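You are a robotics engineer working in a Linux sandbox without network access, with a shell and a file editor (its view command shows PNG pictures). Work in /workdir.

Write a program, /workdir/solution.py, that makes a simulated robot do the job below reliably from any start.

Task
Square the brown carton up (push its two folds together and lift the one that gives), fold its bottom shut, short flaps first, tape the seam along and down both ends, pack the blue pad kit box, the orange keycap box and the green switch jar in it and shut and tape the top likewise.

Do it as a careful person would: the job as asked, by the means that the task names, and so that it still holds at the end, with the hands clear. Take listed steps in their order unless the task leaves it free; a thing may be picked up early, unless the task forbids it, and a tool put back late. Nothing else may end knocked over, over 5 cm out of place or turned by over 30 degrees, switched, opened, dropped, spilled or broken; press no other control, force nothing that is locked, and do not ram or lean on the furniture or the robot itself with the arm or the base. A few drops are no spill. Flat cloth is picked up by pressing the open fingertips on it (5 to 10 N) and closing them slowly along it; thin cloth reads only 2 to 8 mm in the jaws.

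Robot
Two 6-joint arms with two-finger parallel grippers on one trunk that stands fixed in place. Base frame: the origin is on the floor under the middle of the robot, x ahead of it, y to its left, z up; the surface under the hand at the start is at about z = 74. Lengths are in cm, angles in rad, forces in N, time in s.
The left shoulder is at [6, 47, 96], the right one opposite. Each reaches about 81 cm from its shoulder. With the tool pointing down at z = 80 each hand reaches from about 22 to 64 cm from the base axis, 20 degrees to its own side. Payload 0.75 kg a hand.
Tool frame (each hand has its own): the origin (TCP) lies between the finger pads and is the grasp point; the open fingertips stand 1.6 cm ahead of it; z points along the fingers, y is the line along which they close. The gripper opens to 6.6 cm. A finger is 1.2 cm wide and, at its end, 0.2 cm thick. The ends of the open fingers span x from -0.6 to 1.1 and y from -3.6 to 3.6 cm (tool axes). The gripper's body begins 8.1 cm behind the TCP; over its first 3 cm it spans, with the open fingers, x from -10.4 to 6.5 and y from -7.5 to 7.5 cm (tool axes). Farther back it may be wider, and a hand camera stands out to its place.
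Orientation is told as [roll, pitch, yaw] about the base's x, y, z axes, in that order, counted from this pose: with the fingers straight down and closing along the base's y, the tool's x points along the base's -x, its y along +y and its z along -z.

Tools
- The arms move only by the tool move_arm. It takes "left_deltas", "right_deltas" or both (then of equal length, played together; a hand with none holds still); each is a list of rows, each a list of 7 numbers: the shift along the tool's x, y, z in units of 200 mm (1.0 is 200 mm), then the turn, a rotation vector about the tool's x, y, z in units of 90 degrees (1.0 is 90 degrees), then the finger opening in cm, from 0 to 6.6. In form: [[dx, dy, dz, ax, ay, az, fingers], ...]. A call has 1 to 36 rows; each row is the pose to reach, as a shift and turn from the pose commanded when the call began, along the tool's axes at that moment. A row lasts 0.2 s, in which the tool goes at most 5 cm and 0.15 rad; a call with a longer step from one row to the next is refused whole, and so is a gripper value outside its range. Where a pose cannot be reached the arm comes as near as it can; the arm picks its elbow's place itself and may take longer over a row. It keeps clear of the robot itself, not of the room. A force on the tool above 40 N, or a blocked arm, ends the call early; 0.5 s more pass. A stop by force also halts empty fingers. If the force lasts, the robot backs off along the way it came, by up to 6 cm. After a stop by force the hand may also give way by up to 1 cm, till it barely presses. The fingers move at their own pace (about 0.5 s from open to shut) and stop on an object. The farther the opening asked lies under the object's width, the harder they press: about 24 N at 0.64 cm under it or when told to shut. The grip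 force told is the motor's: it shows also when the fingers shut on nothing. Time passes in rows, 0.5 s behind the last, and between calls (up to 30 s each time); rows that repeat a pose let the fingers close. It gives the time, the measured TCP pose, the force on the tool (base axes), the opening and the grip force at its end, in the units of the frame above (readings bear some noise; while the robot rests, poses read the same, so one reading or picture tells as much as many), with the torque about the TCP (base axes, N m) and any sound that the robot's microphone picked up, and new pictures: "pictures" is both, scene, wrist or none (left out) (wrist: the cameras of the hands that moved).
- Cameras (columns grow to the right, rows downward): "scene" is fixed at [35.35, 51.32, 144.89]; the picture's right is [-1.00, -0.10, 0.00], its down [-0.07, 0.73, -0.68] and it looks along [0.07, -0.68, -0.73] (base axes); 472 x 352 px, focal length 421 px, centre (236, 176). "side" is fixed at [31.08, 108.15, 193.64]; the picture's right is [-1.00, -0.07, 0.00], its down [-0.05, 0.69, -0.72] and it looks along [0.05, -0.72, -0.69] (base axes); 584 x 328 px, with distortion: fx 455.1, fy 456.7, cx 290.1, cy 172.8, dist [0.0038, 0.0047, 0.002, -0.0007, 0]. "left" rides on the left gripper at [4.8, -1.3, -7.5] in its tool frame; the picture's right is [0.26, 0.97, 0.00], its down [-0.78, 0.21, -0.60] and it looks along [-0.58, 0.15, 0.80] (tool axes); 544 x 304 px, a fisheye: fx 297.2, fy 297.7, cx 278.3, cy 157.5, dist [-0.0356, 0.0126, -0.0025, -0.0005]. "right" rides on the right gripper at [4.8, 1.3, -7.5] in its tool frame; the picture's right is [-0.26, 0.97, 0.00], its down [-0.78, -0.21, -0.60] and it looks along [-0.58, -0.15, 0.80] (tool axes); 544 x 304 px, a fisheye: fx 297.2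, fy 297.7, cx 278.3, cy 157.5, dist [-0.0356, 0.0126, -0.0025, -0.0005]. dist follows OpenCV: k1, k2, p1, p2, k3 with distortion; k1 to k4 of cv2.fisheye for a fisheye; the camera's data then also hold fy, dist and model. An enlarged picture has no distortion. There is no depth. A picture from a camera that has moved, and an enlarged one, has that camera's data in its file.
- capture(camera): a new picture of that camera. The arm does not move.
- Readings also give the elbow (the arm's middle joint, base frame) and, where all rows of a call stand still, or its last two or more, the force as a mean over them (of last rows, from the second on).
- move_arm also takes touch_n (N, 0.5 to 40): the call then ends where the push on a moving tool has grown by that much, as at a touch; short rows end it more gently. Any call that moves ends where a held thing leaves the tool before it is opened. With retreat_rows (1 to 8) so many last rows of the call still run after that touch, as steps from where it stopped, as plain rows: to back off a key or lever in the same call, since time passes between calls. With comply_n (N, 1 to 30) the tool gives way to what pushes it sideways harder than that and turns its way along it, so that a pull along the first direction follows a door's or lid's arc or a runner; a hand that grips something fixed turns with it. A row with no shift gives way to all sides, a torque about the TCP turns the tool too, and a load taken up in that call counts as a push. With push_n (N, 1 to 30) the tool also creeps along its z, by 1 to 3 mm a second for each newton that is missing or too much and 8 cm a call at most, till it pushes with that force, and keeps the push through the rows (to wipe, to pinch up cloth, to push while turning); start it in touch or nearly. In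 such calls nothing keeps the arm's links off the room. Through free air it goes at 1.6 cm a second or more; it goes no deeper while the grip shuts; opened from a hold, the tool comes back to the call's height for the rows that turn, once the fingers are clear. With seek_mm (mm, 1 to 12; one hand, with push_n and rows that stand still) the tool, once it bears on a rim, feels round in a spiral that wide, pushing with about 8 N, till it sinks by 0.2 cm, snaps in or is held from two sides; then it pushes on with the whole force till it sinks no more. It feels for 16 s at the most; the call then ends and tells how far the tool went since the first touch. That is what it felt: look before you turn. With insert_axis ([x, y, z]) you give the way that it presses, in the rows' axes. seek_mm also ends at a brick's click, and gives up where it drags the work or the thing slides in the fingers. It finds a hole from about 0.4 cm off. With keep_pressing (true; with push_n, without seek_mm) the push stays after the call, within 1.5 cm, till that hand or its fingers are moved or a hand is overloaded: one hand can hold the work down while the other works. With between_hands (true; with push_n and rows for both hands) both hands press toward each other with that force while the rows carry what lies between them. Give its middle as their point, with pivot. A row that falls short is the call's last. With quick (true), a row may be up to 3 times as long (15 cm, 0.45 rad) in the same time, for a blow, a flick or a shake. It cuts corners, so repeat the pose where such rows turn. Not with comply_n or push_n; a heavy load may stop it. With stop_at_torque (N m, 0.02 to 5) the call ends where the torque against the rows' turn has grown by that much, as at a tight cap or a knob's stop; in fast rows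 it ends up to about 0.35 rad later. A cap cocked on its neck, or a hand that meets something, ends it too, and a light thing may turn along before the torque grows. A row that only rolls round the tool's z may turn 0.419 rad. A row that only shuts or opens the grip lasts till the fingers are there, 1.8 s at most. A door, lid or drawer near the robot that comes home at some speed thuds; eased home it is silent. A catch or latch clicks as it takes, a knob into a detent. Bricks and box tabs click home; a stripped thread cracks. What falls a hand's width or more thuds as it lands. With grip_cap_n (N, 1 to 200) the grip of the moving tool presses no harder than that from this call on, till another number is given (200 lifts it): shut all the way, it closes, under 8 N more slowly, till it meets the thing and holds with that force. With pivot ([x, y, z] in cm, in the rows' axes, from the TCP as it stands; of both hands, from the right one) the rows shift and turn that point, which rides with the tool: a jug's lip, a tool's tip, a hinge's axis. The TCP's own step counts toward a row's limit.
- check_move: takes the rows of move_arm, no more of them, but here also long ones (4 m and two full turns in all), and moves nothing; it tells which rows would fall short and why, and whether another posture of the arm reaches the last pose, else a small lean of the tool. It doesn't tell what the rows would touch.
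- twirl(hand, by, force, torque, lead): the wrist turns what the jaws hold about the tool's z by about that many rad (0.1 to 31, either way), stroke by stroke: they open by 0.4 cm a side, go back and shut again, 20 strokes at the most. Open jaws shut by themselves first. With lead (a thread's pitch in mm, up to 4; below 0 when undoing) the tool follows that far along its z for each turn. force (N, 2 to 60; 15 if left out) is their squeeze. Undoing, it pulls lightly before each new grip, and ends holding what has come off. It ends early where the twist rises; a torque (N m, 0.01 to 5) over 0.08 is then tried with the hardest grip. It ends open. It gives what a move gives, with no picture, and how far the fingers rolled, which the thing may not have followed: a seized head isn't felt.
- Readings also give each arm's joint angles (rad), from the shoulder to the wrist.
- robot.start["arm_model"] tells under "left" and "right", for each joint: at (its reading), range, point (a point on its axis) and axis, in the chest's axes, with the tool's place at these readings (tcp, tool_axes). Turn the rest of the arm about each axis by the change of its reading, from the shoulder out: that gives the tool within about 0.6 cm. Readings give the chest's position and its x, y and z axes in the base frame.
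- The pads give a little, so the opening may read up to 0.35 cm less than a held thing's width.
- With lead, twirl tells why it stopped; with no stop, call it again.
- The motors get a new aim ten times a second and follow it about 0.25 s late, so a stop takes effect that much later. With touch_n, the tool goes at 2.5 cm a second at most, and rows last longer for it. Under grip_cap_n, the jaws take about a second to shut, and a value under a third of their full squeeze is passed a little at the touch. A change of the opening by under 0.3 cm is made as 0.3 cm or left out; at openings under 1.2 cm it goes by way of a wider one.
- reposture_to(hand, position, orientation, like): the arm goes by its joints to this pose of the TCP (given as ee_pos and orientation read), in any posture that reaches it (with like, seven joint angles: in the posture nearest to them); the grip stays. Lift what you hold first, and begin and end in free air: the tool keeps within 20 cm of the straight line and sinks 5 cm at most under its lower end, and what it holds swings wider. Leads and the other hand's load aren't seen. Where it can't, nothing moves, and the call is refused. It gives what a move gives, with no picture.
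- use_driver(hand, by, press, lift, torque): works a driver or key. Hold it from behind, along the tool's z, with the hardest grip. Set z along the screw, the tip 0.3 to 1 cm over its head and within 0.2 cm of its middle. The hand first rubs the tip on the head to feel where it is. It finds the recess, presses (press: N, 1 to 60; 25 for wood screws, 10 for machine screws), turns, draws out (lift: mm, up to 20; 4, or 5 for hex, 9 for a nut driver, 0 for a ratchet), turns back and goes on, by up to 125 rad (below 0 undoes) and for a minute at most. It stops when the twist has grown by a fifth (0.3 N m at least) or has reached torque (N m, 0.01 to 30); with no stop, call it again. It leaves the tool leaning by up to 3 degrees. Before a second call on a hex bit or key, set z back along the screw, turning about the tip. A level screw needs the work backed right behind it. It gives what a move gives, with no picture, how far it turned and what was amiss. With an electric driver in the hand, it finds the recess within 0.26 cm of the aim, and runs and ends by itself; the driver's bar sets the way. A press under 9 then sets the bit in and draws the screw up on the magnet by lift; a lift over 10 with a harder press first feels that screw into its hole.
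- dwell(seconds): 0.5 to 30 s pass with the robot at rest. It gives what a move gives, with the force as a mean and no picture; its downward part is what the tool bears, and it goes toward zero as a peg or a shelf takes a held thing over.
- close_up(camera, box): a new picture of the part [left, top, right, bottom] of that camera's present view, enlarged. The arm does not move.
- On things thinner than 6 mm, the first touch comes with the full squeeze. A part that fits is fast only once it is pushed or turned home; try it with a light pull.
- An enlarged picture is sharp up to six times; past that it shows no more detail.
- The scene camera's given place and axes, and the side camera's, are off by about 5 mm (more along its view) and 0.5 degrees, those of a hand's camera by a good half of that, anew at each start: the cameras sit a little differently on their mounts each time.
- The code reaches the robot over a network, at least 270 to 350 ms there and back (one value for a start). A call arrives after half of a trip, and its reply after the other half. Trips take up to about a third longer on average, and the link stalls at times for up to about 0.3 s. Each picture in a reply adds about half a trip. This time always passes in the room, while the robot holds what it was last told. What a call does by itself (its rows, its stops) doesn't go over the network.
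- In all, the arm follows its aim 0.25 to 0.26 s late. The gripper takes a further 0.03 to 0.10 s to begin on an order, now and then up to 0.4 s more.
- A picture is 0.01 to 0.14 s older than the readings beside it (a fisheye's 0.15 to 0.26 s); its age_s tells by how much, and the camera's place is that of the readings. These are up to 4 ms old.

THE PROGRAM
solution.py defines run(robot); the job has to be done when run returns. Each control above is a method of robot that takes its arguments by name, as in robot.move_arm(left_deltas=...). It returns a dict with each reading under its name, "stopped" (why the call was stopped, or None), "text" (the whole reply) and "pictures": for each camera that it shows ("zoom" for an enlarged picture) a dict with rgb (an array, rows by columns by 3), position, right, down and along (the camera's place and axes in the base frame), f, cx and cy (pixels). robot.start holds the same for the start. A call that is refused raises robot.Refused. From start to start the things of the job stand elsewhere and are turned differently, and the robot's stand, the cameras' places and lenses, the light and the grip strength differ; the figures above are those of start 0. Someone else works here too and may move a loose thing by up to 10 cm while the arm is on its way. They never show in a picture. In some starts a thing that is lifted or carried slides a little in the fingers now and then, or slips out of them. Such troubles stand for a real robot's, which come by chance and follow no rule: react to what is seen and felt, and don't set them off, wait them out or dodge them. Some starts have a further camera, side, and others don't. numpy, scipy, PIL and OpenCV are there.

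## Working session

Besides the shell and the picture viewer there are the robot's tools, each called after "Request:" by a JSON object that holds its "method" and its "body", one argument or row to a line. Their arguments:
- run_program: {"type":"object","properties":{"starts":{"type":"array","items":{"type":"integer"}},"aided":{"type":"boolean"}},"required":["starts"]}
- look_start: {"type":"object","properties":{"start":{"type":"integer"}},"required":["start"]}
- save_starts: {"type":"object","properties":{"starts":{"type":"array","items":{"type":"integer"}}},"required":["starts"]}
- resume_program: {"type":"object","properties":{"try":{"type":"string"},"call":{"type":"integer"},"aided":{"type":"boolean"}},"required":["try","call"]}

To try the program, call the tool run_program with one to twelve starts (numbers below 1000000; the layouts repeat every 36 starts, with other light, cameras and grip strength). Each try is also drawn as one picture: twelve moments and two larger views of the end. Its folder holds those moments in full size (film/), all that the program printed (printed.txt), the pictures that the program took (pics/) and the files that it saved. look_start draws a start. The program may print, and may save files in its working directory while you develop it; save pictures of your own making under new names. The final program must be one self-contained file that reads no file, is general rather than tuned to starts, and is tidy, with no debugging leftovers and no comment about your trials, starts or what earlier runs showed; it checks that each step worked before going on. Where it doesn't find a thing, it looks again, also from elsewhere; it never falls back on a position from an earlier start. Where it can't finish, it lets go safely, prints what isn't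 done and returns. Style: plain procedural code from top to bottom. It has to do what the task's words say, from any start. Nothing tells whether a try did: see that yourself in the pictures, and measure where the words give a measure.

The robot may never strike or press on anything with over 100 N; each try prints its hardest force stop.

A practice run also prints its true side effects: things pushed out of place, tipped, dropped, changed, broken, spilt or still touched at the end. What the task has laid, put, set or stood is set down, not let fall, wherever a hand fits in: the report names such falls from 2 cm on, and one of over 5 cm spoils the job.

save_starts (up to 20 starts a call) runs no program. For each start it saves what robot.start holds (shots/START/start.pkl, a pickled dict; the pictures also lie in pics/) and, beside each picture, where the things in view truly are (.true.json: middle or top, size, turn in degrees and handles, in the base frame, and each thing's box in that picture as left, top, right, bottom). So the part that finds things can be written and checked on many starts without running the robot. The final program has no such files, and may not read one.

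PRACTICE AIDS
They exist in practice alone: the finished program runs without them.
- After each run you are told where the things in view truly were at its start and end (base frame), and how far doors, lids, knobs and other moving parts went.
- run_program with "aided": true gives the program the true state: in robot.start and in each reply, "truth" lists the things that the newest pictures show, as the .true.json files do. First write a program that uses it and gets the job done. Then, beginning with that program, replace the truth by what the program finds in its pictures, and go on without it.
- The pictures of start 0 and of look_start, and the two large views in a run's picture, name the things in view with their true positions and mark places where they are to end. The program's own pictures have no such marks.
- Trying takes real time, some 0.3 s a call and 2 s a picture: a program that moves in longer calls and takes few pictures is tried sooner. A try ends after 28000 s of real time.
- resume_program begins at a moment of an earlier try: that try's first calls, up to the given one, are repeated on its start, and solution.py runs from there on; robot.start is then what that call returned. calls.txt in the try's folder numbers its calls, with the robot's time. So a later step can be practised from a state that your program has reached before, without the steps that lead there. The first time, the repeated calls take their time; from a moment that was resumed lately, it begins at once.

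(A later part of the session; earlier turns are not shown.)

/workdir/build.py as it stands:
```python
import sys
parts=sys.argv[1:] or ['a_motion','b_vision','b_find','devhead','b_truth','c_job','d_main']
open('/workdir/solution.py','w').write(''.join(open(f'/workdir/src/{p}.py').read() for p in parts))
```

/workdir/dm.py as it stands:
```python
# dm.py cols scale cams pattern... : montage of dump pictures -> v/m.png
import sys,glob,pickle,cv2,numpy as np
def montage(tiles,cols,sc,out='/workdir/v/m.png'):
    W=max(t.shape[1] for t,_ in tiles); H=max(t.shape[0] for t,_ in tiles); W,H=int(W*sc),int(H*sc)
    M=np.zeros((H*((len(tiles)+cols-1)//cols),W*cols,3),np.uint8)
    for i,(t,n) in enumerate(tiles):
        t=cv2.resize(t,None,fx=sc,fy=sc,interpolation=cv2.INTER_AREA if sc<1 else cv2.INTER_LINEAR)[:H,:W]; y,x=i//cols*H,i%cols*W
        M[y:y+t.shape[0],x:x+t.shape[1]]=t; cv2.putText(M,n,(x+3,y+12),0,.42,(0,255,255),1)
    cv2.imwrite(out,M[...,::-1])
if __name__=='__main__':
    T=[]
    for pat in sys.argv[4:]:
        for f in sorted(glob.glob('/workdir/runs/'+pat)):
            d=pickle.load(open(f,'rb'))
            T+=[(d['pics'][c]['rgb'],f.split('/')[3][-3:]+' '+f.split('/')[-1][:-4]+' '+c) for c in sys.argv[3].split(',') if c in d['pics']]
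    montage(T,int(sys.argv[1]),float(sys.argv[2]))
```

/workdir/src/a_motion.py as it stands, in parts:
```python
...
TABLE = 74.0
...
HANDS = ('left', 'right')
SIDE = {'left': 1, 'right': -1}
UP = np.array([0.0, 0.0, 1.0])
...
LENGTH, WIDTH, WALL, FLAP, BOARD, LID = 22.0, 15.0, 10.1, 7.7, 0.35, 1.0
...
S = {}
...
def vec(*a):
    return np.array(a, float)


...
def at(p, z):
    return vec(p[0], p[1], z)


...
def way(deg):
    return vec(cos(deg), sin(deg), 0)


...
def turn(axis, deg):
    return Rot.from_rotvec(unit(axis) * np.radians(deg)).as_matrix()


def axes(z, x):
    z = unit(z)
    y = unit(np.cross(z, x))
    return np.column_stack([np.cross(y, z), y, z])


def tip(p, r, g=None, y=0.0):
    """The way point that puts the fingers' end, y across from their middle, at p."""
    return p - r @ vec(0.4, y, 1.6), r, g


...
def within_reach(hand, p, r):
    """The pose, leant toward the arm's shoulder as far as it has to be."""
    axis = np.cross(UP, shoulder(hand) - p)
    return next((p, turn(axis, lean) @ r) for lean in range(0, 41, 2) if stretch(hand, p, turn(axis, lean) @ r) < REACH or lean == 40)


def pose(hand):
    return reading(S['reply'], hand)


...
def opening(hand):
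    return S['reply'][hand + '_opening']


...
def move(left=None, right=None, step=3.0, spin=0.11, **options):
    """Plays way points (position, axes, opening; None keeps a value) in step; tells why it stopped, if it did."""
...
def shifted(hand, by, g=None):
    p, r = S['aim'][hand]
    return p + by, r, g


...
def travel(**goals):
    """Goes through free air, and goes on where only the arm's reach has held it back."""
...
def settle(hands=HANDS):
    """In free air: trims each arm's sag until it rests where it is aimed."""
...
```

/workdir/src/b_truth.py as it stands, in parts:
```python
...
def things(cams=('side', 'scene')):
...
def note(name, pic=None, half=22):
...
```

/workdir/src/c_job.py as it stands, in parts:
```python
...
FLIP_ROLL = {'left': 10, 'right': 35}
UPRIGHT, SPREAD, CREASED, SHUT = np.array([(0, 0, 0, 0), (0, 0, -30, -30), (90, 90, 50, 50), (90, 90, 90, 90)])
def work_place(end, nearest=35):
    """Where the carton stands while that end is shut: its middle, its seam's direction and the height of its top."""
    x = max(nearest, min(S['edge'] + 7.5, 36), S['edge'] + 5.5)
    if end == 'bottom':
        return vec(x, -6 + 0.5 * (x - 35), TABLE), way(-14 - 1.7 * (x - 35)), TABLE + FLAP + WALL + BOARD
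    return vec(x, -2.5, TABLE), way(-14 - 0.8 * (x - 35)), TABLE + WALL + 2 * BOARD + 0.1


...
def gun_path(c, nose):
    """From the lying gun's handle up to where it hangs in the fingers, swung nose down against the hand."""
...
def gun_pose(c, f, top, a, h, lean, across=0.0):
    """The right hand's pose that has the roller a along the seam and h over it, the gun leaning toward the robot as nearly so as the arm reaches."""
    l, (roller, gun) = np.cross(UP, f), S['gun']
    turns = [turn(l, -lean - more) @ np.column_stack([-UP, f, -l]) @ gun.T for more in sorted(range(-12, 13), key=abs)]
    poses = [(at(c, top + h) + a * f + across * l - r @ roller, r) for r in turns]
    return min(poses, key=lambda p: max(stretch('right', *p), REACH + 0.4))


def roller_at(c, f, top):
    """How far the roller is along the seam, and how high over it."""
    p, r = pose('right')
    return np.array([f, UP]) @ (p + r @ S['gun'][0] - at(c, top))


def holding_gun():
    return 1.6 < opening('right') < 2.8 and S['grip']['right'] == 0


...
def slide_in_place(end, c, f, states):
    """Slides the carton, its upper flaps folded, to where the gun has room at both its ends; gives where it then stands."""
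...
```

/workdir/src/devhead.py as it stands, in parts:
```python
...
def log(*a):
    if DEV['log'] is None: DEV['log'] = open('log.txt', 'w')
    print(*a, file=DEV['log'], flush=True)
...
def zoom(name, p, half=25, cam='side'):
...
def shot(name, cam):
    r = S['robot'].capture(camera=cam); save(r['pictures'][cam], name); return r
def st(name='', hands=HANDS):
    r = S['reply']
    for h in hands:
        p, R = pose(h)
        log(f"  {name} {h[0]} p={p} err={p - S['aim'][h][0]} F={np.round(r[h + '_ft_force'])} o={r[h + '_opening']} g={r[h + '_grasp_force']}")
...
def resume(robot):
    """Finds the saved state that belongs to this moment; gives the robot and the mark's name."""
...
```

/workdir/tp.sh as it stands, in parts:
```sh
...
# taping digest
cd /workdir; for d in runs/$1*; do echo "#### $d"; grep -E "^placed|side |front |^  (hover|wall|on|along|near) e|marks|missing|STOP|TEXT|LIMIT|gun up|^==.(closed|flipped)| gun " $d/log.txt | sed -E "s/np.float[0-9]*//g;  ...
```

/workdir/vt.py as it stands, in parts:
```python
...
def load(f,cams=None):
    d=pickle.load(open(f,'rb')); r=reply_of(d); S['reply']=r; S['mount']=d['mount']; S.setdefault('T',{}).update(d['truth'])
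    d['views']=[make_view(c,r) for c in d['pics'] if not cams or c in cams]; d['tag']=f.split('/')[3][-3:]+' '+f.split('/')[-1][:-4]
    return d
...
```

```bash
cd /workdir; sed -n '/== longs/,/== closed/p' runs/074_start145/log.txt | grep -vE "^ +err|press|dragged|LIMIT" | sed -E "s/np.float[0-9]*//g; s/array//g; s/ +/ /g; s/\[ /[/g; s/(ba|fr|le|ri)B=90 //g; s/-0\. /0 /g; s/\.([] ])/\1/g" | cut -c1-170 | head -60; grep "^==" runs/074_start145/log.txt | tr '\n' ';'
```

```text
== longs call 660 t=1033
placed? [-0.2 1.7] -2
 #30 gun (([52 , -52.6]), -6) err [0 0.2] 1
 #31 gun (([51.2, -53.2]), -5) err [-0.8 -0.4] 2
 #32 gun (([53.3, -53 ]), -5) err [1.3 -0.2] 2
 gun up r p=[51.1 -54.9 93.6] err=[-0.4 -0.3 -1 ] F=[-4 1 -8] o=2.17 g=25.1
 #33 side 0.94 [15.4 -0.2 3 0.7 17.5] share 0.70 err [0.2 0.6 0.1 0.2 0.1]
 #34 front [15.1 -1.5 1.4 3.1 18.1] share 0.48 err [0.2 -0.9 0.2 2.8 0.3]
 #35 front [15.2 0.4 1.2 -0.2 18 ] share 0.73 err [0.2 0 0 2 0.3]
 hover e=[-0.1 -0.1 0 ] F=[12 12 2] roller [14.8 0.2 1.1 -2.2 18 ] box [0.1 -0.2 -0.7]
== hover call 730 t=1135
 TEXT 732 heard: rip
 TEXT 733 heard: rip, rip
 wall e=[2.2 -0.9 0.4] F=[14 6 -1] roller [12.7 0.3 -5.8 -1.8 12.4] box [0.1 -0.2 -0.7]
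 TEXT 736 heard: rip, rip
 rips 8.7 1.1 1 2 2
 TEXT 737 heard: rip
 on e=[1 -0.4 2.3] F=[11 7 6] roller [11 0.6 1 -4.3 14.5] box [0.1 -0.2 -0.7]
 #36 front [10.5 0.7 1.1 -2.7 12.8] share 0.56 err [-0.5 -0.1 0.1 2.2 -1.5]
 TEXT 745 heard: rip, rip
 along e=[0.7 -0.3 2.6] F=[7 6 10] roller [4.2 0.4 1 -4.1 13.5] box [0.1 -0.2 -0.7]
 TEXT 749 heard: rip, rip, rip, rip, rip
 along e=[0.8 -0.3 2.8] F=[3 0 5] roller [-9.3 0.2 1.1 -3.9 11 ] box [0.1 -0.2 -0.7]
 wall e=[-2.3 -0.2 0.6] F=[-8 3 0] roller [-12.6 -1.7 -7.6 1.9 65.4] box [1 0.4 2.2]
 rips -8.8 -0.4 0 0 0
 wall e=[-2.8 -0.2 0.7] F=[-10 3 1] roller [-12.7 -0.7 -7.3 2.5 66 ] box [1.2 0.6 2.7]
 TEXT 766 heard: snap, rip
 rips -8.2 0.7 0 0 1
 wall e=[-2.8 -0.3 0.6] F=[-10 3 0] roller [-12.6 -3 -7.4 3.2 66 ] box [1.4 0.8 3.4]
 rips -7.8 -1.5 0 0 0
 wall e=[-3.2 -0.3 0.6] F=[-12 3 0] roller [-12.7 -1.4 -7.6 3.1 65.4] box [1.7 1 4 ]
 rips -7.2 0 0 0 0
 TEXT 780 heard: snap
== taped call 781 t=1259
 #36 gun (([52.1, -53.2]), -7) err [0.1 1.2] -3
 #37 standing [47.3 -2.5 4.9 95.4 90 90 90 90 ] share 0.17
 truth? told_standing IndexError('list index out of range')
 #38 standing [51.9 -3.7 -4.7 88.5 91 90 41.5 -8.8] share 0.29
 truth? told_standing IndexError('list index out of range')
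 #39 standing [51.6 -3.9 106.7 91.4 89.7 90.4 -34.6 56.7] share 0.72
 truth? told_standing IndexError('list index out of range')
closed: t=1321 
missing ['seam']
== closed call 821 t=1321
== cleared call 125 t=165;== tube call 134 t=173;== tube call 158 t=213;== tube call 194 t=267;== tube call 233 t=331;== tube call 254 t=367;== tube call 274 t=402;== tube call 299 t=445;== tube call 338 t=508;== tube call 380 t=579;== tube call 423 t=647;== tube call 465 t=714;== tube call 504 t=778;== tube call 543 t=843;== tube call 586 t=911;== standing call 596 t=949;== shorts call 635 t=997;== longs call 660 t=1033;== hover call 730 t=1135;== taped call 781 t=1259;== closed call 821 t=1321;
```

```bash
cd /workdir; for s in 147 149 152 153 154 155 157; do echo "## $s"; sed -n '/== longs/,$p' runs/074_start$s/log.txt | grep -E "marks|^placed|rips|^== (flipped)" | sed -E "s/ +/ /g; s/\|.*\|/|/; s/\[ /[/; s/rips /r/" | tr '\n' ';' | sed 's/;placed/\nplaced/g' | cut -c1-330 | head -12; done
```

```text
## 147
placed? [1.1 1. ] -4; r8.7 1.1 1 1 2; r-8.8 -0.4 0 0 0; r-8.2 0.7 0 0 0; r-7.8 -1.5 0 0 0; r-7.2 0 0 0 0; marks 0.88 28 27 28 27 | 0 0 0 0
placed? [2.2 1.6] -1
placed? [0.1 -0.5] -1; r8.7 1.1 1 1 2; r-8.8 -0.4 0 0 0; r-8.2 0.7 0 0 0; r-7.8 -1.5 0 0 0; r-7.2 0 0 0 0; marks 0.87 25 25 27 26 | 0 0 0 0
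placed? [1.3 0.5] 2; r8.7 1.1 1 1 1; r-8.8 -0.4 0 0 0; r-8.2 0.7 1 0 0; r-7.8 -1.5 0 0 0; r-7.2 0 0 0 0; marks 0.82 25 26 26 23 | 26 21 19 20
placed? [2.7 2.4] 6
placed? [-0. -0.2] 0
placed? [1.3 -0.5] 5;== flipped call 948 t=1658
placed? [-1.2 0.7] 14
placed? [-0.2 0.3] 5; r8.7 1.1 1 3 3; r-8.8 -0.4 0 0 0; r-8.2 0.7 0 0 0; r-7.8 -1.5 0 0 0; r-7.2 0 0 0 0; marks 0.77 25 26 26 23 | 0 0 1 16
placed? [-0.3 2.3] 14
placed? [-0.1 0.1] 5; r8.7 1.1 1 2 4; r-8.8 -0.4 0 0 0; r-8.2 0.7 0 0 0; r-7.8 -1.5 0 0 0; r-7.2 0 0 0 0; marks 0.81 27 24 25 24 | 0 0 2 15
placed? [1.9 0.4] 9
## 149
placed? [-0.8 0.9] -1; r8.7 1.1 0 0 0; r8 1.5 1 0 0; r7.6 0.4 0 0 0; r7.2 2.4 0 0 0; marks 0.62 24 24 17 0 | 0 0 0 0
placed? [-4.3 2.5] 5
placed? [-0.2 -0.3] 3; r8.7 1.1 1 1 0; r8 1.5 1 1 2; r-8.8 -0.4 0 0 0; r-8.2 0.7 0 0 0; r-7.8 -1.5 0 0 0; r-7.2 0 0 0 0; marks 0.71 24 25 26 25 | 0 0 0 0
placed? [-0.1 2.6] 3
placed? [-0.2 -0.2] 1; marks 0.66 25 26 27 25 | 0 0 0 0
placed? [-0.2 -0.2] 1; r8.7 1.1 1 1 2; r-8.8 -0.4 0 0 0; r-8.2 0.7 0 0 0; r-7.8 -1.5 0 0 0; r-7.2 0 0 0 0; marks 0.73 25 26 26 25 | 0 0 0 0
placed? [-0. 2.9] 1
placed? [-0.1 -0.3] 1; r8.7 1.1 1 1 2; r-8.8 -0.4 0 0 0; r-8.2 0.7 0 0 0; r-7.8 -1.5 1 1 1; marks 0.72 26 28 26 27 | 92 86 85 80
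placed? [0.2 2.7] 2
placed? [-0.2 -0.1] 0
placed? [-3.4 1.8] -17
placed? [-0.2 0.4] 4;== flipped call 1257 t=2147
## 152
placed? [0.4 0. ] -4; r8.7 1.1 1 0 0; r8 1.5 0 1 0; r7.6 0.4 1 1 2; marks 0.71 22 24 23 23 | 0 0 0 0
placed? [-2.5 1.3] -1
placed? [-1. 0.2] 4; r8.7 1.1 1 2 1; r-8.8 -0.4 1 0 0; r-8.2 0.7 1 1 1; marks 0.66 26 27 25 25 | 46 44 42 40
placed? [-0.2 0.7] 7
placed? [0.2 -0.1] 5
placed? [0.6 0.1] -19
placed? [-0.2 -0.2] 1;== flipped call 692 t=1101
placed? [-3.7 0.6] 9
placed? [-0.4 0.1] 2; r8.7 1.1 0 3 3; r-8.8 -0.4 1 0 0; r-8.2 0.7 0 0 0; r-7.8 -1.5 0 2 2; marks 0.74 24 28 27 24 | 28 29 31 33;
## 153
placed? [-0.7 1.1] -3; r8.7 1.1 1 2 3; r-8.8 -0.4 1 1 1; marks 0.76 24 24 25 26 | 75 74 79 75
placed? [0.3 1.6] 0
placed? [1.1 0.6] -12
placed? [-0.3 0.1] 2;== flipped call 474 t=780
placed? [-3.9 0.4] 10
placed? [-0.2 -0.3] 2; r8.7 1.1 1 2 2; r-8.8 -0.4 1 1 1; marks 0.88 27 28 28 28 | 18 21 19 26;
## 154
placed? [-0.6 1.2] -1; r8.7 1.1 1 1 0; r8 1.5 1 1 2; r-8.8 -0.4 0 0 0; r-8.2 0.7 0 0 0; r-7.8 -1.5 0 0 0; r-7.2 0 0 0 0; marks 0.67 26 27 27 28 | 0 81 85 83
placed? [-0.1 3.6] 3
placed? [-0.4 -0.1] 1; r8.7 1.1 1 1 2; r-8.8 -0.4 0 0 0; r-8.2 0.7 0 0 0; r-7.8 -1.5 0 0 0; r-7.2 0 0 0 0; marks 0.73 19 26 26 25 | 0 71 71 61
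placed? [0.8 1. ] 5; r8.7 1.1 1 2 2; r-8.8 -0.4 0 0 0; r-8.2 0.7 1 0 0; r-7.8 -1.5 0 0 0; r-7.2 0 0 0 0; marks 0.74 16 26 26 25 | 71 69 70 62
placed? [1.3 3.1] 7
placed? [0.4 0.1] -1
placed? [0.7 -0.1] 4;== flipped call 920 t=1465
placed? [-3.6 0.3] 10
placed? [-0.3 -0.1] 1;
## 155
placed? [-1.3 2.8] -5
placed? [-0.4 0.2] 3; r8.7 1.1 1 2 2; r-8.8 -0.4 0 0 0; r-8.2 0.7 0 0 0; r-7.8 -1.5 1 0 0; r-7.2 0 0 0 0; marks 0.83 26 27 26 26 | 2 49 73 10
placed? [1.7 1. ] 3; r8.7 1.1 1 2 2; r-8.8 -0.4 0 0 0; r-8.2 0.7 0 0 0; r-7.8 -1.5 1 1 1; marks 0.73 29 27 27 28 | 62 63 58 9
placed? [3.1 1.3] 7
placed? [-0.2 0.1] -1
placed? [0.1 0.7] -24
placed? [-0.2 0.6] 4;== flipped call 666 t=1096
placed? [-3.1 1.1] 9
placed? [-0.5 -0.1] 1; r8.7 1.1 1 1 2; r-8.8 -0.4 1 0 0; r-8.2 0.7 0 0 0; r-7.8 -1.5 0 1 1; marks 0.87 25 26 26 25 | 27 29 24 13;
## 157
placed? [-1.6 1.1] -2; r8.7 1.1 1 2 2; r-8.8 -0.4 1 1 1; marks 0.74 24 25 24 24 | 106 96 92 97
placed? [-1.3 2.2] -1
placed? [-0.2 -0. ] 2
placed? [-1.3 0.1] -12
placed? [-0.3 0.1] 2;== flipped call 540 t=869
placed? [-5.4 -0.8] 8
placed? [-0.3 -0.3] 1; r8.7 1.1 1 1 3; marks 0.9 29 27 28 27 | 0 0 0 7
placed? [-1.1 -0.8] -1; r8.7 1.1 1 2 2; r-8.8 -0.4 1 1 0; r-8.2 0.7 0 0 0; marks 0.89 28 27 29 27 | 26 18 20 12;
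```

```bash
cd /workdir; cat > t34.py <<'E'
import glob,re,sys
for d in sorted(glob.glob('runs/%s*'%sys.argv[1])):
    L=open(d+'/log.txt').read().split('\n'); end='B'; last=None
    for i,l in enumerate(L):
        if l.startswith('== flipped'): end='T'
        if 'along e=' in l: last=l
        if 'wall e=' in l and 'roller' in l:
            v=[float(x) for x in re.findall(r'-?\d+\.?\d*',l)]
            r=next(x for x in L[i:] if 'rips' in x).split()
            if v[6]<0:
                a=[float(x) for x in re.findall(r'-?\d+\.?\d*',last)]
                print(d[-3:],end,'cmd',r[1],r[2],'| e %.1f %.1f %.1f F %d %d | a %.1f y %.1f h %.1f tilt %.0f lean %.0f yaw %.0f'%(*v[:5],*v[6:11],v[13]),'| top y %.1f'%a[7],'|',''.join(r[3:]))
E
python3 t34.py 074 | awk '{c[$1$2]++; if (c[$1$2]<=8) print}' | sed 's/cmd //' | head -110
```

```text
145 B -8.8 -0.4 | e -2.3 -0.2 0.6 F -8 3 | a -12.6 y -1.7 h -7.6 tilt 2 lean 65 yaw 2 | top y 0.2 | 000
145 B -8.2 0.7 | e -2.8 -0.2 0.7 F -10 3 | a -12.7 y -0.7 h -7.3 tilt 2 lean 66 yaw 3 | top y 0.2 | 001
145 B -7.8 -1.5 | e -2.8 -0.3 0.6 F -10 3 | a -12.6 y -3.0 h -7.4 tilt 3 lean 66 yaw 3 | top y 0.2 | 000
145 B -7.2 0 | e -3.2 -0.3 0.6 F -12 3 | a -12.7 y -1.4 h -7.6 tilt 3 lean 65 yaw 4 | top y 0.2 | 000
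146 B -8.8 -0.4 | e -1.5 0.0 0.6 F -6 1 | a -12.8 y -0.5 h -4.7 tilt -2 lean 72 yaw 1 | top y -0.3 | 110
146 B -8.2 0.7 | e -1.7 0.1 0.6 F -6 2 | a -12.7 y 0.6 h -4.9 tilt -1 lean 72 yaw 1 | top y -0.3 | 111
147 B -8.8 -0.4 | e -2.0 -0.2 0.0 F -6 4 | a -12.7 y -2.5 h -9.0 tilt 3 lean 64 yaw -0 | top y -1.1 | 000
147 B -8.2 0.7 | e -2.2 -0.2 -0.1 F -8 4 | a -12.6 y -1.2 h -9.3 tilt 3 lean 63 yaw 0 | top y -1.1 | 000
147 B -7.8 -1.5 | e -2.4 -0.2 -0.0 F -7 3 | a -12.6 y -3.4 h -9.2 tilt 4 lean 64 yaw 2 | top y -1.1 | 000
147 B -7.2 0 | e -2.7 -0.3 -0.1 F -9 3 | a -12.6 y -1.9 h -9.3 tilt 5 lean 64 yaw 2 | top y -1.1 | 000
147 B -8.8 -0.4 | e -1.6 -0.2 -0.1 F -5 2 | a -12.6 y -3.2 h -7.7 tilt 7 lean 67 yaw 3 | top y -0.3 | 000
147 B -8.2 0.7 | e -1.8 -0.1 -0.1 F -5 2 | a -12.6 y -1.6 h -8.4 tilt 5 lean 65 yaw 3 | top y -0.3 | 000
147 B -7.8 -1.5 | e -1.8 -0.1 -0.1 F -7 3 | a -12.6 y -3.7 h -8.8 tilt 4 lean 64 yaw 3 | top y -0.3 | 000
147 B -7.2 0 | e -2.3 -0.2 -0.2 F -8 3 | a -12.7 y -2.0 h -9.0 tilt 4 lean 63 yaw 3 | top y -0.3 | 000
147 T -8.8 -0.4 | e -2.9 0.6 1.6 F -6 -4 | a -12.5 y -2.5 h -6.0 tilt 10 lean 70 yaw 2 | top y 0.3 | 000
147 T -8.2 0.7 | e -2.8 0.5 1.4 F -5 -6 | a -12.3 y -2.8 h -6.1 tilt 17 lean 69 yaw 3 | top y 0.3 | 000
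147 T -7.8 -1.5 | e -2.3 0.7 1.2 F -5 -2 | a -11.7 y -6.3 h -5.4 tilt 23 lean 70 yaw 4 | top y 0.3 | 000
147 T -7.2 0 | e -2.2 0.4 0.9 F -5 -3 | a -11.1 y -6.3 h -5.1 tilt 30 lean 70 yaw 4 | top y 0.3 | 000
147 T -8.8 -0.4 | e -2.4 0.4 1.2 F -5 -7 | a -12.6 y -1.9 h -6.6 tilt 3 lean 68 yaw 1 | top y 1.1 | 000
147 T -8.2 0.7 | e -2.5 0.4 1.0 F -5 -8 | a -12.6 y -0.7 h -6.9 tilt 2 lean 67 yaw 1 | top y 1.1 | 000
147 T -7.8 -1.5 | e -2.4 0.4 1.0 F -5 -8 | a -12.7 y -2.8 h -7.2 tilt 3 lean 67 yaw 2 | top y 1.1 | 000
147 T -7.2 0 | e -2.6 0.3 0.6 F -6 -5 | a -12.6 y -1.9 h -7.7 tilt 5 lean 66 yaw 2 | top y 1.1 | 000
149 B -8.8 -0.4 | e -1.2 -0.0 -0.1 F -5 1 | a -12.7 y 2.8 h -4.5 tilt -11 lean 68 yaw -0 | top y 1.4 | 000
149 B -8.2 0.7 | e -1.5 -0.1 -0.1 F -6 2 | a -12.5 y 4.1 h -4.4 tilt -12 lean 68 yaw -0 | top y 1.4 | 000
149 B -7.8 -1.5 | e -1.6 -0.1 0.0 F -6 1 | a -12.7 y 2.0 h -4.4 tilt -12 lean 68 yaw 0 | top y 1.4 | 000
149 B -7.2 0 | e -2.0 0.0 -0.0 F -7 0 | a -12.6 y 3.4 h -4.4 tilt -12 lean 68 yaw 0 | top y 1.4 | 000
149 B -8.8 -0.4 | e -1.1 -0.1 -0.1 F -4 0 | a -12.7 y 1.5 h -4.3 tilt -7 lean 70 yaw -0 | top y 0.6 | 000
149 B -8.2 0.7 | e -1.2 -0.1 -0.1 F -5 1 | a -12.6 y 3.4 h -5.0 tilt -10 lean 67 yaw -0 | top y 0.6 | 000
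149 B -7.8 -1.5 | e -1.4 -0.1 -0.0 F -6 1 | a -12.6 y 1.7 h -5.1 tilt -11 lean 66 yaw -0 | top y 0.6 | 000
149 B -7.2 0 | e -1.6 -0.1 -0.0 F -6 1 | a -12.7 y 3.2 h -5.3 tilt -12 lean 66 yaw -0 | top y 0.6 | 000
149 T -8.8 -0.4 | e -1.3 0.2 0.8 F -5 -1 | a -12.7 y 2.9 h -3.3 tilt -9 lean 70 yaw 0 | top y 1.4 | 000
149 T -8.2 0.7 | e -1.6 0.1 0.7 F -5 0 | a -12.7 y 4.3 h -3.9 tilt -10 lean 68 yaw 0 | top y 1.4 | 000
149 T -7.8 -1.5 | e -1.8 0.2 0.8 F -6 -4 | a -12.7 y 2.3 h -4.0 tilt -11 lean 68 yaw 0 | top y 1.4 | 000
149 T -7.2 0 | e -2.2 0.1 0.9 F -7 -2 | a -12.8 y 3.5 h -3.7 tilt -11 lean 68 yaw 0 | top y 1.4 | 000
149 T -8.8 -0.4 | e -0.8 0.1 -0.1 F -1 -2 | a -12.7 y 1.4 h -3.9 tilt -5 lean 71 yaw 0 | top y 0.4 | 000
149 T -8.2 0.7 | e -1.3 0.1 0.1 F -4 0 | a -12.8 y 2.5 h -4.3 tilt -5 lean 69 yaw 0 | top y 0.4 | 000
149 T -7.8 -1.5 | e -1.4 0.1 -0.0 F -3 -1 | a -12.7 y 1.0 h -4.7 tilt -7 lean 68 yaw 0 | top y 0.4 | 000
149 T -7.2 0 | e -1.7 0.2 -0.1 F -4 -1 | a -12.9 y 3.0 h -5.3 tilt -8 lean 66 yaw 0 | top y 0.4 | 000
150 B -8.8 -0.4 | e -2.3 -0.3 0.5 F -7 1 | a -12.6 y -0.1 h -5.2 tilt -0 lean 70 yaw 1 | top y 0.8 | 111
151 B -8.8 -0.4 | e -1.6 -0.1 0.5 F -5 0 | a -12.8 y 1.2 h -5.6 tilt -2 lean 67 yaw 1 | top y 1.0 | 111
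152 B -8.8 -0.4 | e -1.5 0.1 0.0 F -5 2 | a -12.5 y -0.3 h -4.7 tilt 2 lean 70 yaw 2 | top y -0.0 | 100
152 B -8.2 0.7 | e -1.8 0.0 0.1 F -7 2 | a -12.6 y 0.7 h -5.3 tilt 2 lean 68 yaw 2 | top y -0.0 | 111
152 T -8.8 -0.4 | e -2.0 -0.2 0.4 F -4 -3 | a -12.9 y 1.5 h -5.8 tilt -9 lean 66 yaw -1 | top y 1.7 | 100
152 T -8.2 0.7 | e -2.2 -0.2 0.2 F -4 -7 | a -12.8 y 2.6 h -5.8 tilt -9 lean 66 yaw -1 | top y 1.7 | 000
152 T -7.8 -1.5 | e -2.1 -0.1 0.3 F -4 -4 | a -12.7 y 0.4 h -5.7 tilt -9 lean 66 yaw -1 | top y 1.7 | 022
153 B -8.8 -0.4 | e -2.0 -0.3 0.5 F -8 1 | a -12.7 y 0.4 h -5.3 tilt -2 lean 71 yaw 3 | top y 1.0 | 111
153 T -8.8 -0.4 | e -2.4 0.3 0.8 F -3 -6 | a -12.6 y -0.7 h -5.3 tilt -0 lean 70 yaw 0 | top y -0.0 | 111
154 B -8.8 -0.4 | e -1.9 -0.2 -0.1 F -8 3 | a -12.7 y -0.8 h -8.2 tilt 1 lean 64 yaw 3 | top y 0.6 | 000
154 B -8.2 0.7 | e -2.2 -0.1 -0.1 F -7 2 | a -12.6 y -0.3 h -8.3 tilt 2 lean 64 yaw 3 | top y 0.6 | 000
154 B -7.8 -1.5 | e -2.4 -0.1 -0.1 F -8 2 | a -12.8 y -2.6 h -8.5 tilt 2 lean 63 yaw 3 | top y 0.6 | 000
154 B -7.2 0 | e -2.8 -0.1 -0.0 F -9 3 | a -12.6 y -1.1 h -8.5 tilt 2 lean 63 yaw 3 | top y 0.6 | 000
154 B -8.8 -0.4 | e -1.5 0.1 -0.2 F -5 2 | a -12.7 y -1.5 h -8.3 tilt 3 lean 62 yaw 2 | top y -0.2 | 000
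154 B -8.2 0.7 | e -2.0 0.0 -0.2 F -7 2 | a -12.7 y -0.4 h -8.3 tilt 2 lean 62 yaw 2 | top y -0.2 | 000
154 B -7.8 -1.5 | e -1.9 0.1 -0.1 F -8 2 | a -12.6 y -1.5 h -8.2 tilt 2 lean 63 yaw 4 | top y -0.2 | 000
154 B -7.2 0 | e -2.5 -0.0 -0.1 F -8 2 | a -12.6 y -0.1 h -8.4 tilt 2 lean 62 yaw 4 | top y -0.2 | 000
155 B -8.8 -0.4 | e -2.1 -0.2 0.4 F -8 0 | a -12.7 y 2.6 h -3.8 tilt -4 lean 72 yaw 0 | top y 2.1 | 000
155 B -8.2 0.7 | e -2.1 -0.2 0.5 F -6 1 | a -12.5 y 4.1 h -4.3 tilt -7 lean 70 yaw -0 | top y 2.1 | 000
155 B -7.8 -1.5 | e -2.0 -0.1 0.3 F -8 1 | a -12.6 y 1.9 h -4.5 tilt -7 lean 70 yaw -0 | top y 2.1 | 100
155 B -7.2 0 | e -2.1 -0.1 0.4 F -7 2 | a -12.6 y 3.1 h -4.4 tilt -7 lean 70 yaw -1 | top y 2.1 | 000
155 B -8.8 -0.4 | e -1.8 -0.1 0.3 F -7 1 | a -12.6 y 1.8 h -3.1 tilt -1 lean 73 yaw 2 | top y 0.9 | 000
155 B -8.2 0.7 | e -2.1 -0.1 0.4 F -8 1 | a -12.6 y 2.9 h -3.4 tilt -1 lean 72 yaw 2 | top y 0.9 | 000
155 B -7.8 -1.5 | e -1.7 -0.0 0.2 F -6 1 | a -12.6 y 0.6 h -3.9 tilt 2 lean 70 yaw 3 | top y 0.9 | 111
155 T -8.8 -0.4 | e -1.1 0.2 0.8 F -2 -5 | a -12.7 y 1.4 h -3.0 tilt -1 lean 73 yaw 1 | top y 1.3 | 100
155 T -8.2 0.7 | e -1.6 0.1 0.6 F -1 -8 | a -12.6 y 2.5 h -3.3 tilt -2 lean 73 yaw 1 | top y 1.3 | 000
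155 T -7.8 -1.5 | e -1.8 0.2 0.6 F -2 -8 | a -12.7 y 0.5 h -3.6 tilt -2 lean 72 yaw 1 | top y 1.3 | 011
157 B -8.8 -0.4 | e -1.7 -0.0 0.4 F -5 2 | a -12.6 y 0.3 h -4.8 tilt -9 lean 71 yaw -0 | top y 1.5 | 111
157 T -8.8 -0.4 | e -1.8 -0.1 0.6 F -5 -2 | a -12.6 y 0.2 h -3.8 tilt -6 lean 72 yaw -0 | top y 1.1 | 110
157 T -8.2 0.7 | e -2.2 -0.3 0.4 F -2 -8 | a -12.8 y 1.4 h -4.4 tilt -7 lean 71 yaw -0 | top y 1.1 | 000
```

```bash
cd /workdir; sed -n '/== cleared/,/== standing/p' runs/074_start145/log.txt | grep -E "tube \[|given|hover|^press|136:|90:|35:|STOP|lift" | sed -E "s/np.float[0-9]*//g; s/array//g; s/ +/ /g; s/\[ /[/g; s/-0\. /0 /g; s/\.([] ])/\1/g; s/t=[0-9]+ //; s/ w=\[[^]]*\]//" | cut -c1-100 | tr '\n' ';' | sed 's/; #/\n#/g'; echo; for s in 144 146 147 149 150 151 152 153 154 155 157; do echo "$s: $(grep -oE 'tube \[.*\]' runs/074_start$s/log.txt | sed -E 's/.* ([-0-9.]+) *\]/\1/' | tr '\n' ' ') grip $(grep -m1 'gun up' runs/074_start$s/log.txt | sed 's/.*g=//')"; done; python3 - <<'E'
import cv2,numpy as np,pickle,glob
from dm import montage
T=[]
for f in sorted(glob.glob('runs/074_start145/film/*'))[8:]: T.append((cv2.resize(cv2.imread(f)[...,::-1].copy(),(472,352)),f[-12:]))
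for f in sorted(glob.glob('runs/074_start145/data/3[79]_*')):
    d=pickle.load(open(f,'rb')); T.append((d['pics']['scene']['rgb'],f[-24:]))
montage(T,3,1)
E
```

```text
 #13 tube [46.8 -10.4 -107.3 2.7] share 0.93
#14 tube [39.2 -9 -90.7 2.8] share 0.89;lift [-0.09, -0.16] 1.3 0;hover [(0.07), (0.07)] span 41.46; STOPPED 179 stopped in row 3 (right hand): the force on the tool passed its limit at 44 N (the read;given 0.39;35: c=[39.1 -17.5 74.7] az=-90 leW=2 
#15 tube [39.2 -10 -90.2 2.8] share 0.92;lift [-0.04, -0.17] 1.55 0;hover [(0.1), (0.09)] span 39.1;given 1.22;35: c=[40 -16.6 78.6] az=-90 leW=35 
#16 tube [33.5 -16.5 -70.1 22.8] share 0.76
#17 tube [38.1 -9.9 -69.1 1.1] share 0.84
#18 tube [43.9 -4.8 -68.3 3.2] share 0.97
#19 tube [38.5 -9.1 -89.3 3.7] share 0.91;lift [-0.08, -0.16] 1.05 0;hover [(0.07), (0.07)] span 38.75;given 1.32;35: c=[39.5 -15.6 78.9] az=-89 leW=37 
#20 tube [39 -9.7 -89.2 31.1] share 0.76;90: c=[38.9 -10.2 82 ] az=-90 leW=91 ;press 1.15; STOPPED 366 stopped in row 11 (right hand): the held thing left the tool; the commanded pose is now;136: c=[39.2 -7 81.2] az=-89 leW=115 
#21 tube [39 -9.8 -89.7 70.5] share 0.81;90: c=[39 -10 81.9] az=-91 leW=92 ;press 1.4; STOPPED 409 stopped in row 7 (right hand): the held thing left the tool; the commanded pose is now ;136: c=[39.3 -7.2 81.1] az=-90 leW=117 
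#22 tube [39.2 -10.3 -89.7 74.5] share 0.80;90: c=[39.2 -10.5 81.9] az=-91 leW=92 ;press 1.15; STOPPED 451 stopped in row 11 (right hand): the held thing left the tool; the commanded pose is now;136: c=[39.4 -7.4 81 ] az=-90 leW=117 
#23 tube [39.4 -10.7 -90 75.6] share 0.84;90: c=[39.2 -11 81.9] az=-91 leW=91 ;press 1.15; STOPPED 490 stopped in row 6 (right hand): the held thing left the tool; the commanded pose is now ;136: c=[39.5 -8.6 81.4] az=-90 leW=109 
#24 tube [39.4 -11.1 -89.4 76.4] share 0.74;90: c=[39.3 -11.2 81.9] az=-91 leW=91 ;press 1.15; STOPPED 529 stopped in row 10 (right hand): the held thing left the tool; the commanded pose is now;136: c=[39.5 -8.3 81.2] az=-91 leW=115 
#25 tube [39.4 -11.8 -89.4 76.3] share 0.69;90: c=[39.3 -12.2 81.9] az=-91 leW=93 ;press 1.4; STOPPED 572 stopped in row 6 (right hand): the held thing left the tool; the commanded pose is now ;136: c=[39.6 -9.4 81.2] az=-90 leW=115 
#26 tube [39.7 -11.7 -90.2 80.9] share 0.71;
144: 2.2 2.8 3.2 31.8 89.9  grip 
146: 3.4 3.6 4.1 30.1 90.8  grip 32.4
147: 2.5 2.4 2.5 2.7 32.4 72. 90.1  grip 32.6
149: 2.2 3.4 3.5 3.8 30. 92.2  grip 25.9
150: 2.4 1.8 2.5 30.6 91.5  grip 33.2
151: 3.1 3.7 2.8 32.5 91.1  grip 19.3
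152: 3.8 3.7 3.5 30.4 91.4  grip 30.4
153: 3. 2.8 2.9 29.6 91.2  grip 0.0
154: 1.4 1.7 2.3 30. 90.7  grip 21.7
155: 3.4 3.3 3.7 30.7 90.6  grip 32.6
157: 3.1 3. 2.5 2.1 30.7 91.7  grip 24.3
```

View /workdir/v/m.png

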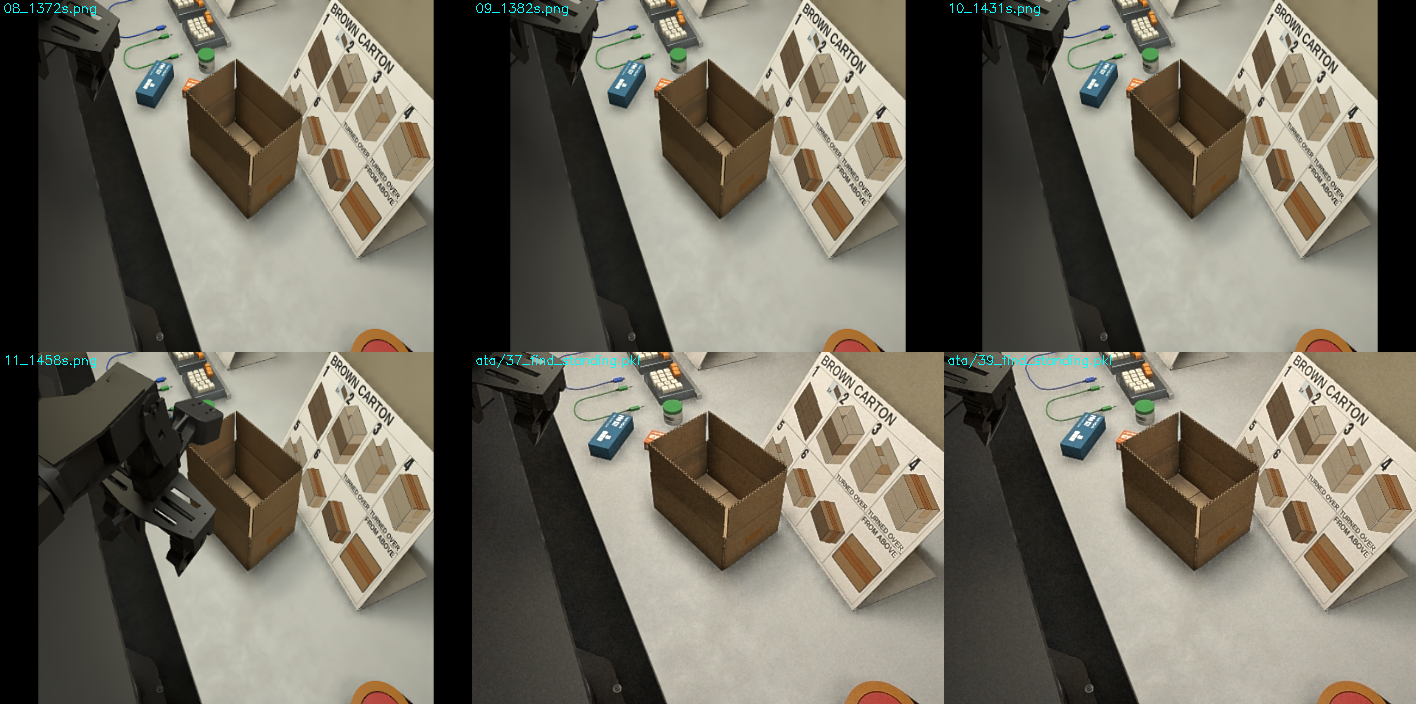

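```bash
cd /workdir; cat > src/t_x.py <<'E'


def gun_state(name):
    g = things(('right', 'side', 'scene')).get('red tape gun'); p, r = pose('right')
    if g: log(name, 'o', opening('right'), 'g', S['reply']['right_grasp_force'], 'p', p, 'centre in tool', r.T @ (vec(*g['centre']) - p), 'handle', r.T @ (vec(*g['handles'][0]) - p), 'z', g['foot_top_z'], g.get('tilt'))


def run(robot):
    robot, name = resume(robot)
    x = S['carton']; c, f = at(x, TABLE), way(x[2]); end = 'bottom' if x[8] < 45 else 'top'; top = work_place(end)[2]; l = np.cross(UP, f)
    place = (c, f, top); p, r = gun_pose(*place, 15.5, 2.5, 18)
    if name == 'taped':
        gun_state('start')
        a, h = roller_at(*place); rise = 3 * f if a > 11.5 else max(6.5 - h, 0) * UP
        move(right=[shifted('right', rise), shifted('right', rise - 12 * l)], step=2)
        travel(right=(at(p - 26 * l - 3 * f, 106), r))
        gun_state('outside')
        c, nose = S['home']
        path = gun_path(c - 1.2 * nose, nose)
        travel(right=within_reach('right', path[-1][0] + 7 * UP, path[-1][1]))
        for k in range(7, -3, -1):
            move(right=(path[-1][0] + k * UP, path[-1][1]))
            gun_state(k)
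            if k in (7, 1, 0) or not holding_gun(): zoom('gun', path[-1][0] - 8 * UP, 20); shot('r', 'right')
            if not holding_gun(): return
    if name == 'closed':
        c, f = slide_in_place('bottom', c, f, [SHUT])
        grip = FLAP + 2.8
        via = vec(max(38, work_place('top')[0][0]), -4, TABLE)

        def hands(p, z, f, out, roll):
            l = np.cross(UP, f)
            return {h: tip(at(p, TABLE + z) + SIDE[h] * (WIDTH / 2 + BOARD + out) * l, turn(l, roll + FLIP_ROLL[h]) @ axes(-SIDE[h] * l, -f), 2.2) for h in HANDS}

        def play(steps, step):
            path = [hands(*s) for s in steps]
            return move(**{h: [p[h] for p in path] for h in HANDS}, step=step, spin=0.09)

        travel(**hands(c, 22, f, 4, 0))
        play([(c, grip, f, 2.5, 0)], 2)
        settle()
        play([(c, grip, f, -1.2, 0)], 0.5)
        st('squeeze'); note('squeeze', True, 20); shot('l', 'left'); shot('r', 'right')
        play([(c, grip + 2, f, -1.2, 0)], 1.5)
        for a in range(0, 181, 30):
            play([(via, 18, way(-12), -1.2, a)], 1.5)
            st(a); note(a, True if a in (0, 60, 120) else None, 20)
E
python3 build.py a_motion b_vision b_find devhead b_truth c_job t_x
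```

```text
(no output)
```

Request:
{"method": "resume_program", "body": {
  "try": "074_start150",
  "call": 408,
  "aided": true
}}

```text
start 150: the program ran to its end; ended at 682 s after 26 calls; force stops 0; side effects: none; picture: runs/075_start150/film.png
truly, at the start (base frame, cm): brown carton middle [47.3, -4.0, 74.2], turned -90.0 degrees; blue pad kit box middle [37.4, 24.0, 75.9], turned 142.0 degrees; brown carton inside top [42.8, -4.0, 81.8], turned -90.0 degrees; orange keycap box middle [49.8, 21.0, 75.3], turned -90.0 degrees; green switch jar middle [60.3, 19.0, 76.2], turned -90.0 degrees; brown carton back bottom flap middle [38.4, -19.0, 75.1], turned to 0.0 degrees (shut 90.0, open 0.0); brown carton front bottom flap middle [38.4, -4.0, 74.2], turned to 0.0 degrees (shut 90.0, open 0.0); brown carton right bottom flap middle [38.8, -22.5, 74.4], turned to -0.0 degrees (shut 90.0, open 0.0); brown carton left bottom flap middle [38.8, -0.5, 74.8], turned to 0.0 degrees (shut 90.0, open 0.0); brown carton back wall middle [47.3, -19.0, 75.1], turned to 178.0 degrees (shut 90.0, open 0.0); brown carton right wall middle [47.3, -22.5, 74.4], turned to 2.0 degrees (shut 90.0, open 0.0); brown carton left wall middle [47.3, -0.5, 74.8], turned to 2.0 degrees (shut 90.0, open 0.0); green plug middle [48.4, 48.5, 74.5], turned -90.0 degrees; brown carton back top flap middle [56.2, -19.0, 75.1], turned to 0.0 degrees (shut 90.0, open 0.0); brown carton left top flap middle [55.8, -0.5, 74.8], turned to 0.0 degrees (shut 90.0, open 0.0); brown carton front top flap middle [56.2, -4.0, 74.2], turned to 0.0 degrees (shut 90.0, open 0.0)
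truly, at the end (base frame, cm): brown carton middle [36.5, 7.2, 86.6], turned 169.0 degrees; blue pad kit box middle [38.9, 32.1, 75.9], turned 135.0 degrees; brown carton inside top [35.0, -0.3, 91.1], turned 169.0 degrees; orange keycap box middle [51.6, 23.9, 75.3], turned 45.0 degrees; green switch jar middle [60.3, 19.0, 76.2], turned -90.0 degrees; brown carton front bottom flap middle [35.8, 3.5, 91.7], turned to 90.3 degrees (shut 90.0, open 0.0); brown carton left bottom flap middle [42.2, -1.7, 91.3], turned to 90.0 degrees (shut 90.0, open 0.0); brown carton back bottom flap middle [34.2, -4.1, 91.7], turned to 90.3 degrees (shut 90.0, open 0.0); brown carton right bottom flap middle [27.7, 1.2, 91.3], turned to 90.0 degrees (shut 90.0, open 0.0); brown carton left wall middle [45.9, -2.5, 86.6], turned to 89.6 degrees (shut 90.0, open 0.0); brown carton back wall middle [33.4, -7.8, 86.6], turned to 90.4 degrees (shut 90.0, open 0.0); brown carton right wall middle [24.0, 1.9, 86.6], turned to 89.6 degrees (shut 90.0, open 0.0); brown carton front top flap middle [36.5, 7.1, 77.8], turned to 1.7 degrees (shut 90.0, open 0.0); brown carton left top flap middle [45.9, -2.5, 78.2], turned to 0.3 degrees (shut 90.0, open 0.0); brown carton back top flap middle [33.4, -7.9, 77.8], turned to -0.8 degrees (shut 90.0, open 0.0); red tape gun middle [41.1, -18.1, 76.7], turned 35.0 degrees
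truly, parts that move: brown carton back bottom flap turns from 90 (shut) to 0 (open) degrees: 0 at the start, -2 to 90.3 on the way, 90.3 at the end; brown carton front bottom flap turns from 90 (shut) to 0 (open) degrees: 0 at the start, -3 to 90.3 on the way, 90.3 at the end; brown carton right bottom flap turns from 90 (shut) to 0 (open) degrees: -0 at the start, -0 to 150.7 on the way, 90 at the end; brown carton left bottom flap turns from 90 (shut) to 0 (open) degrees: 0 at the start, 0 to 150.3 on the way, 90 at the end; brown carton back wall turns from 90 (shut) to 0 (open) degrees: 178 at the start, 45 to 178 on the way, 90.4 at the end; brown carton right wall turns from 90 (shut) to 0 (open) degrees: 2 at the start, 2 to 135 on the way, 89.6 at the end; brown carton left wall turns from 90 (shut) to 0 (open) degrees: 2 at the start, 2 to 135 on the way, 89.6 at the end; brown carton back top flap turns from 90 (shut) to 0 (open) degrees: 0 at the start, -6.3 to 4.3 on the way, -0.8 at the end
```

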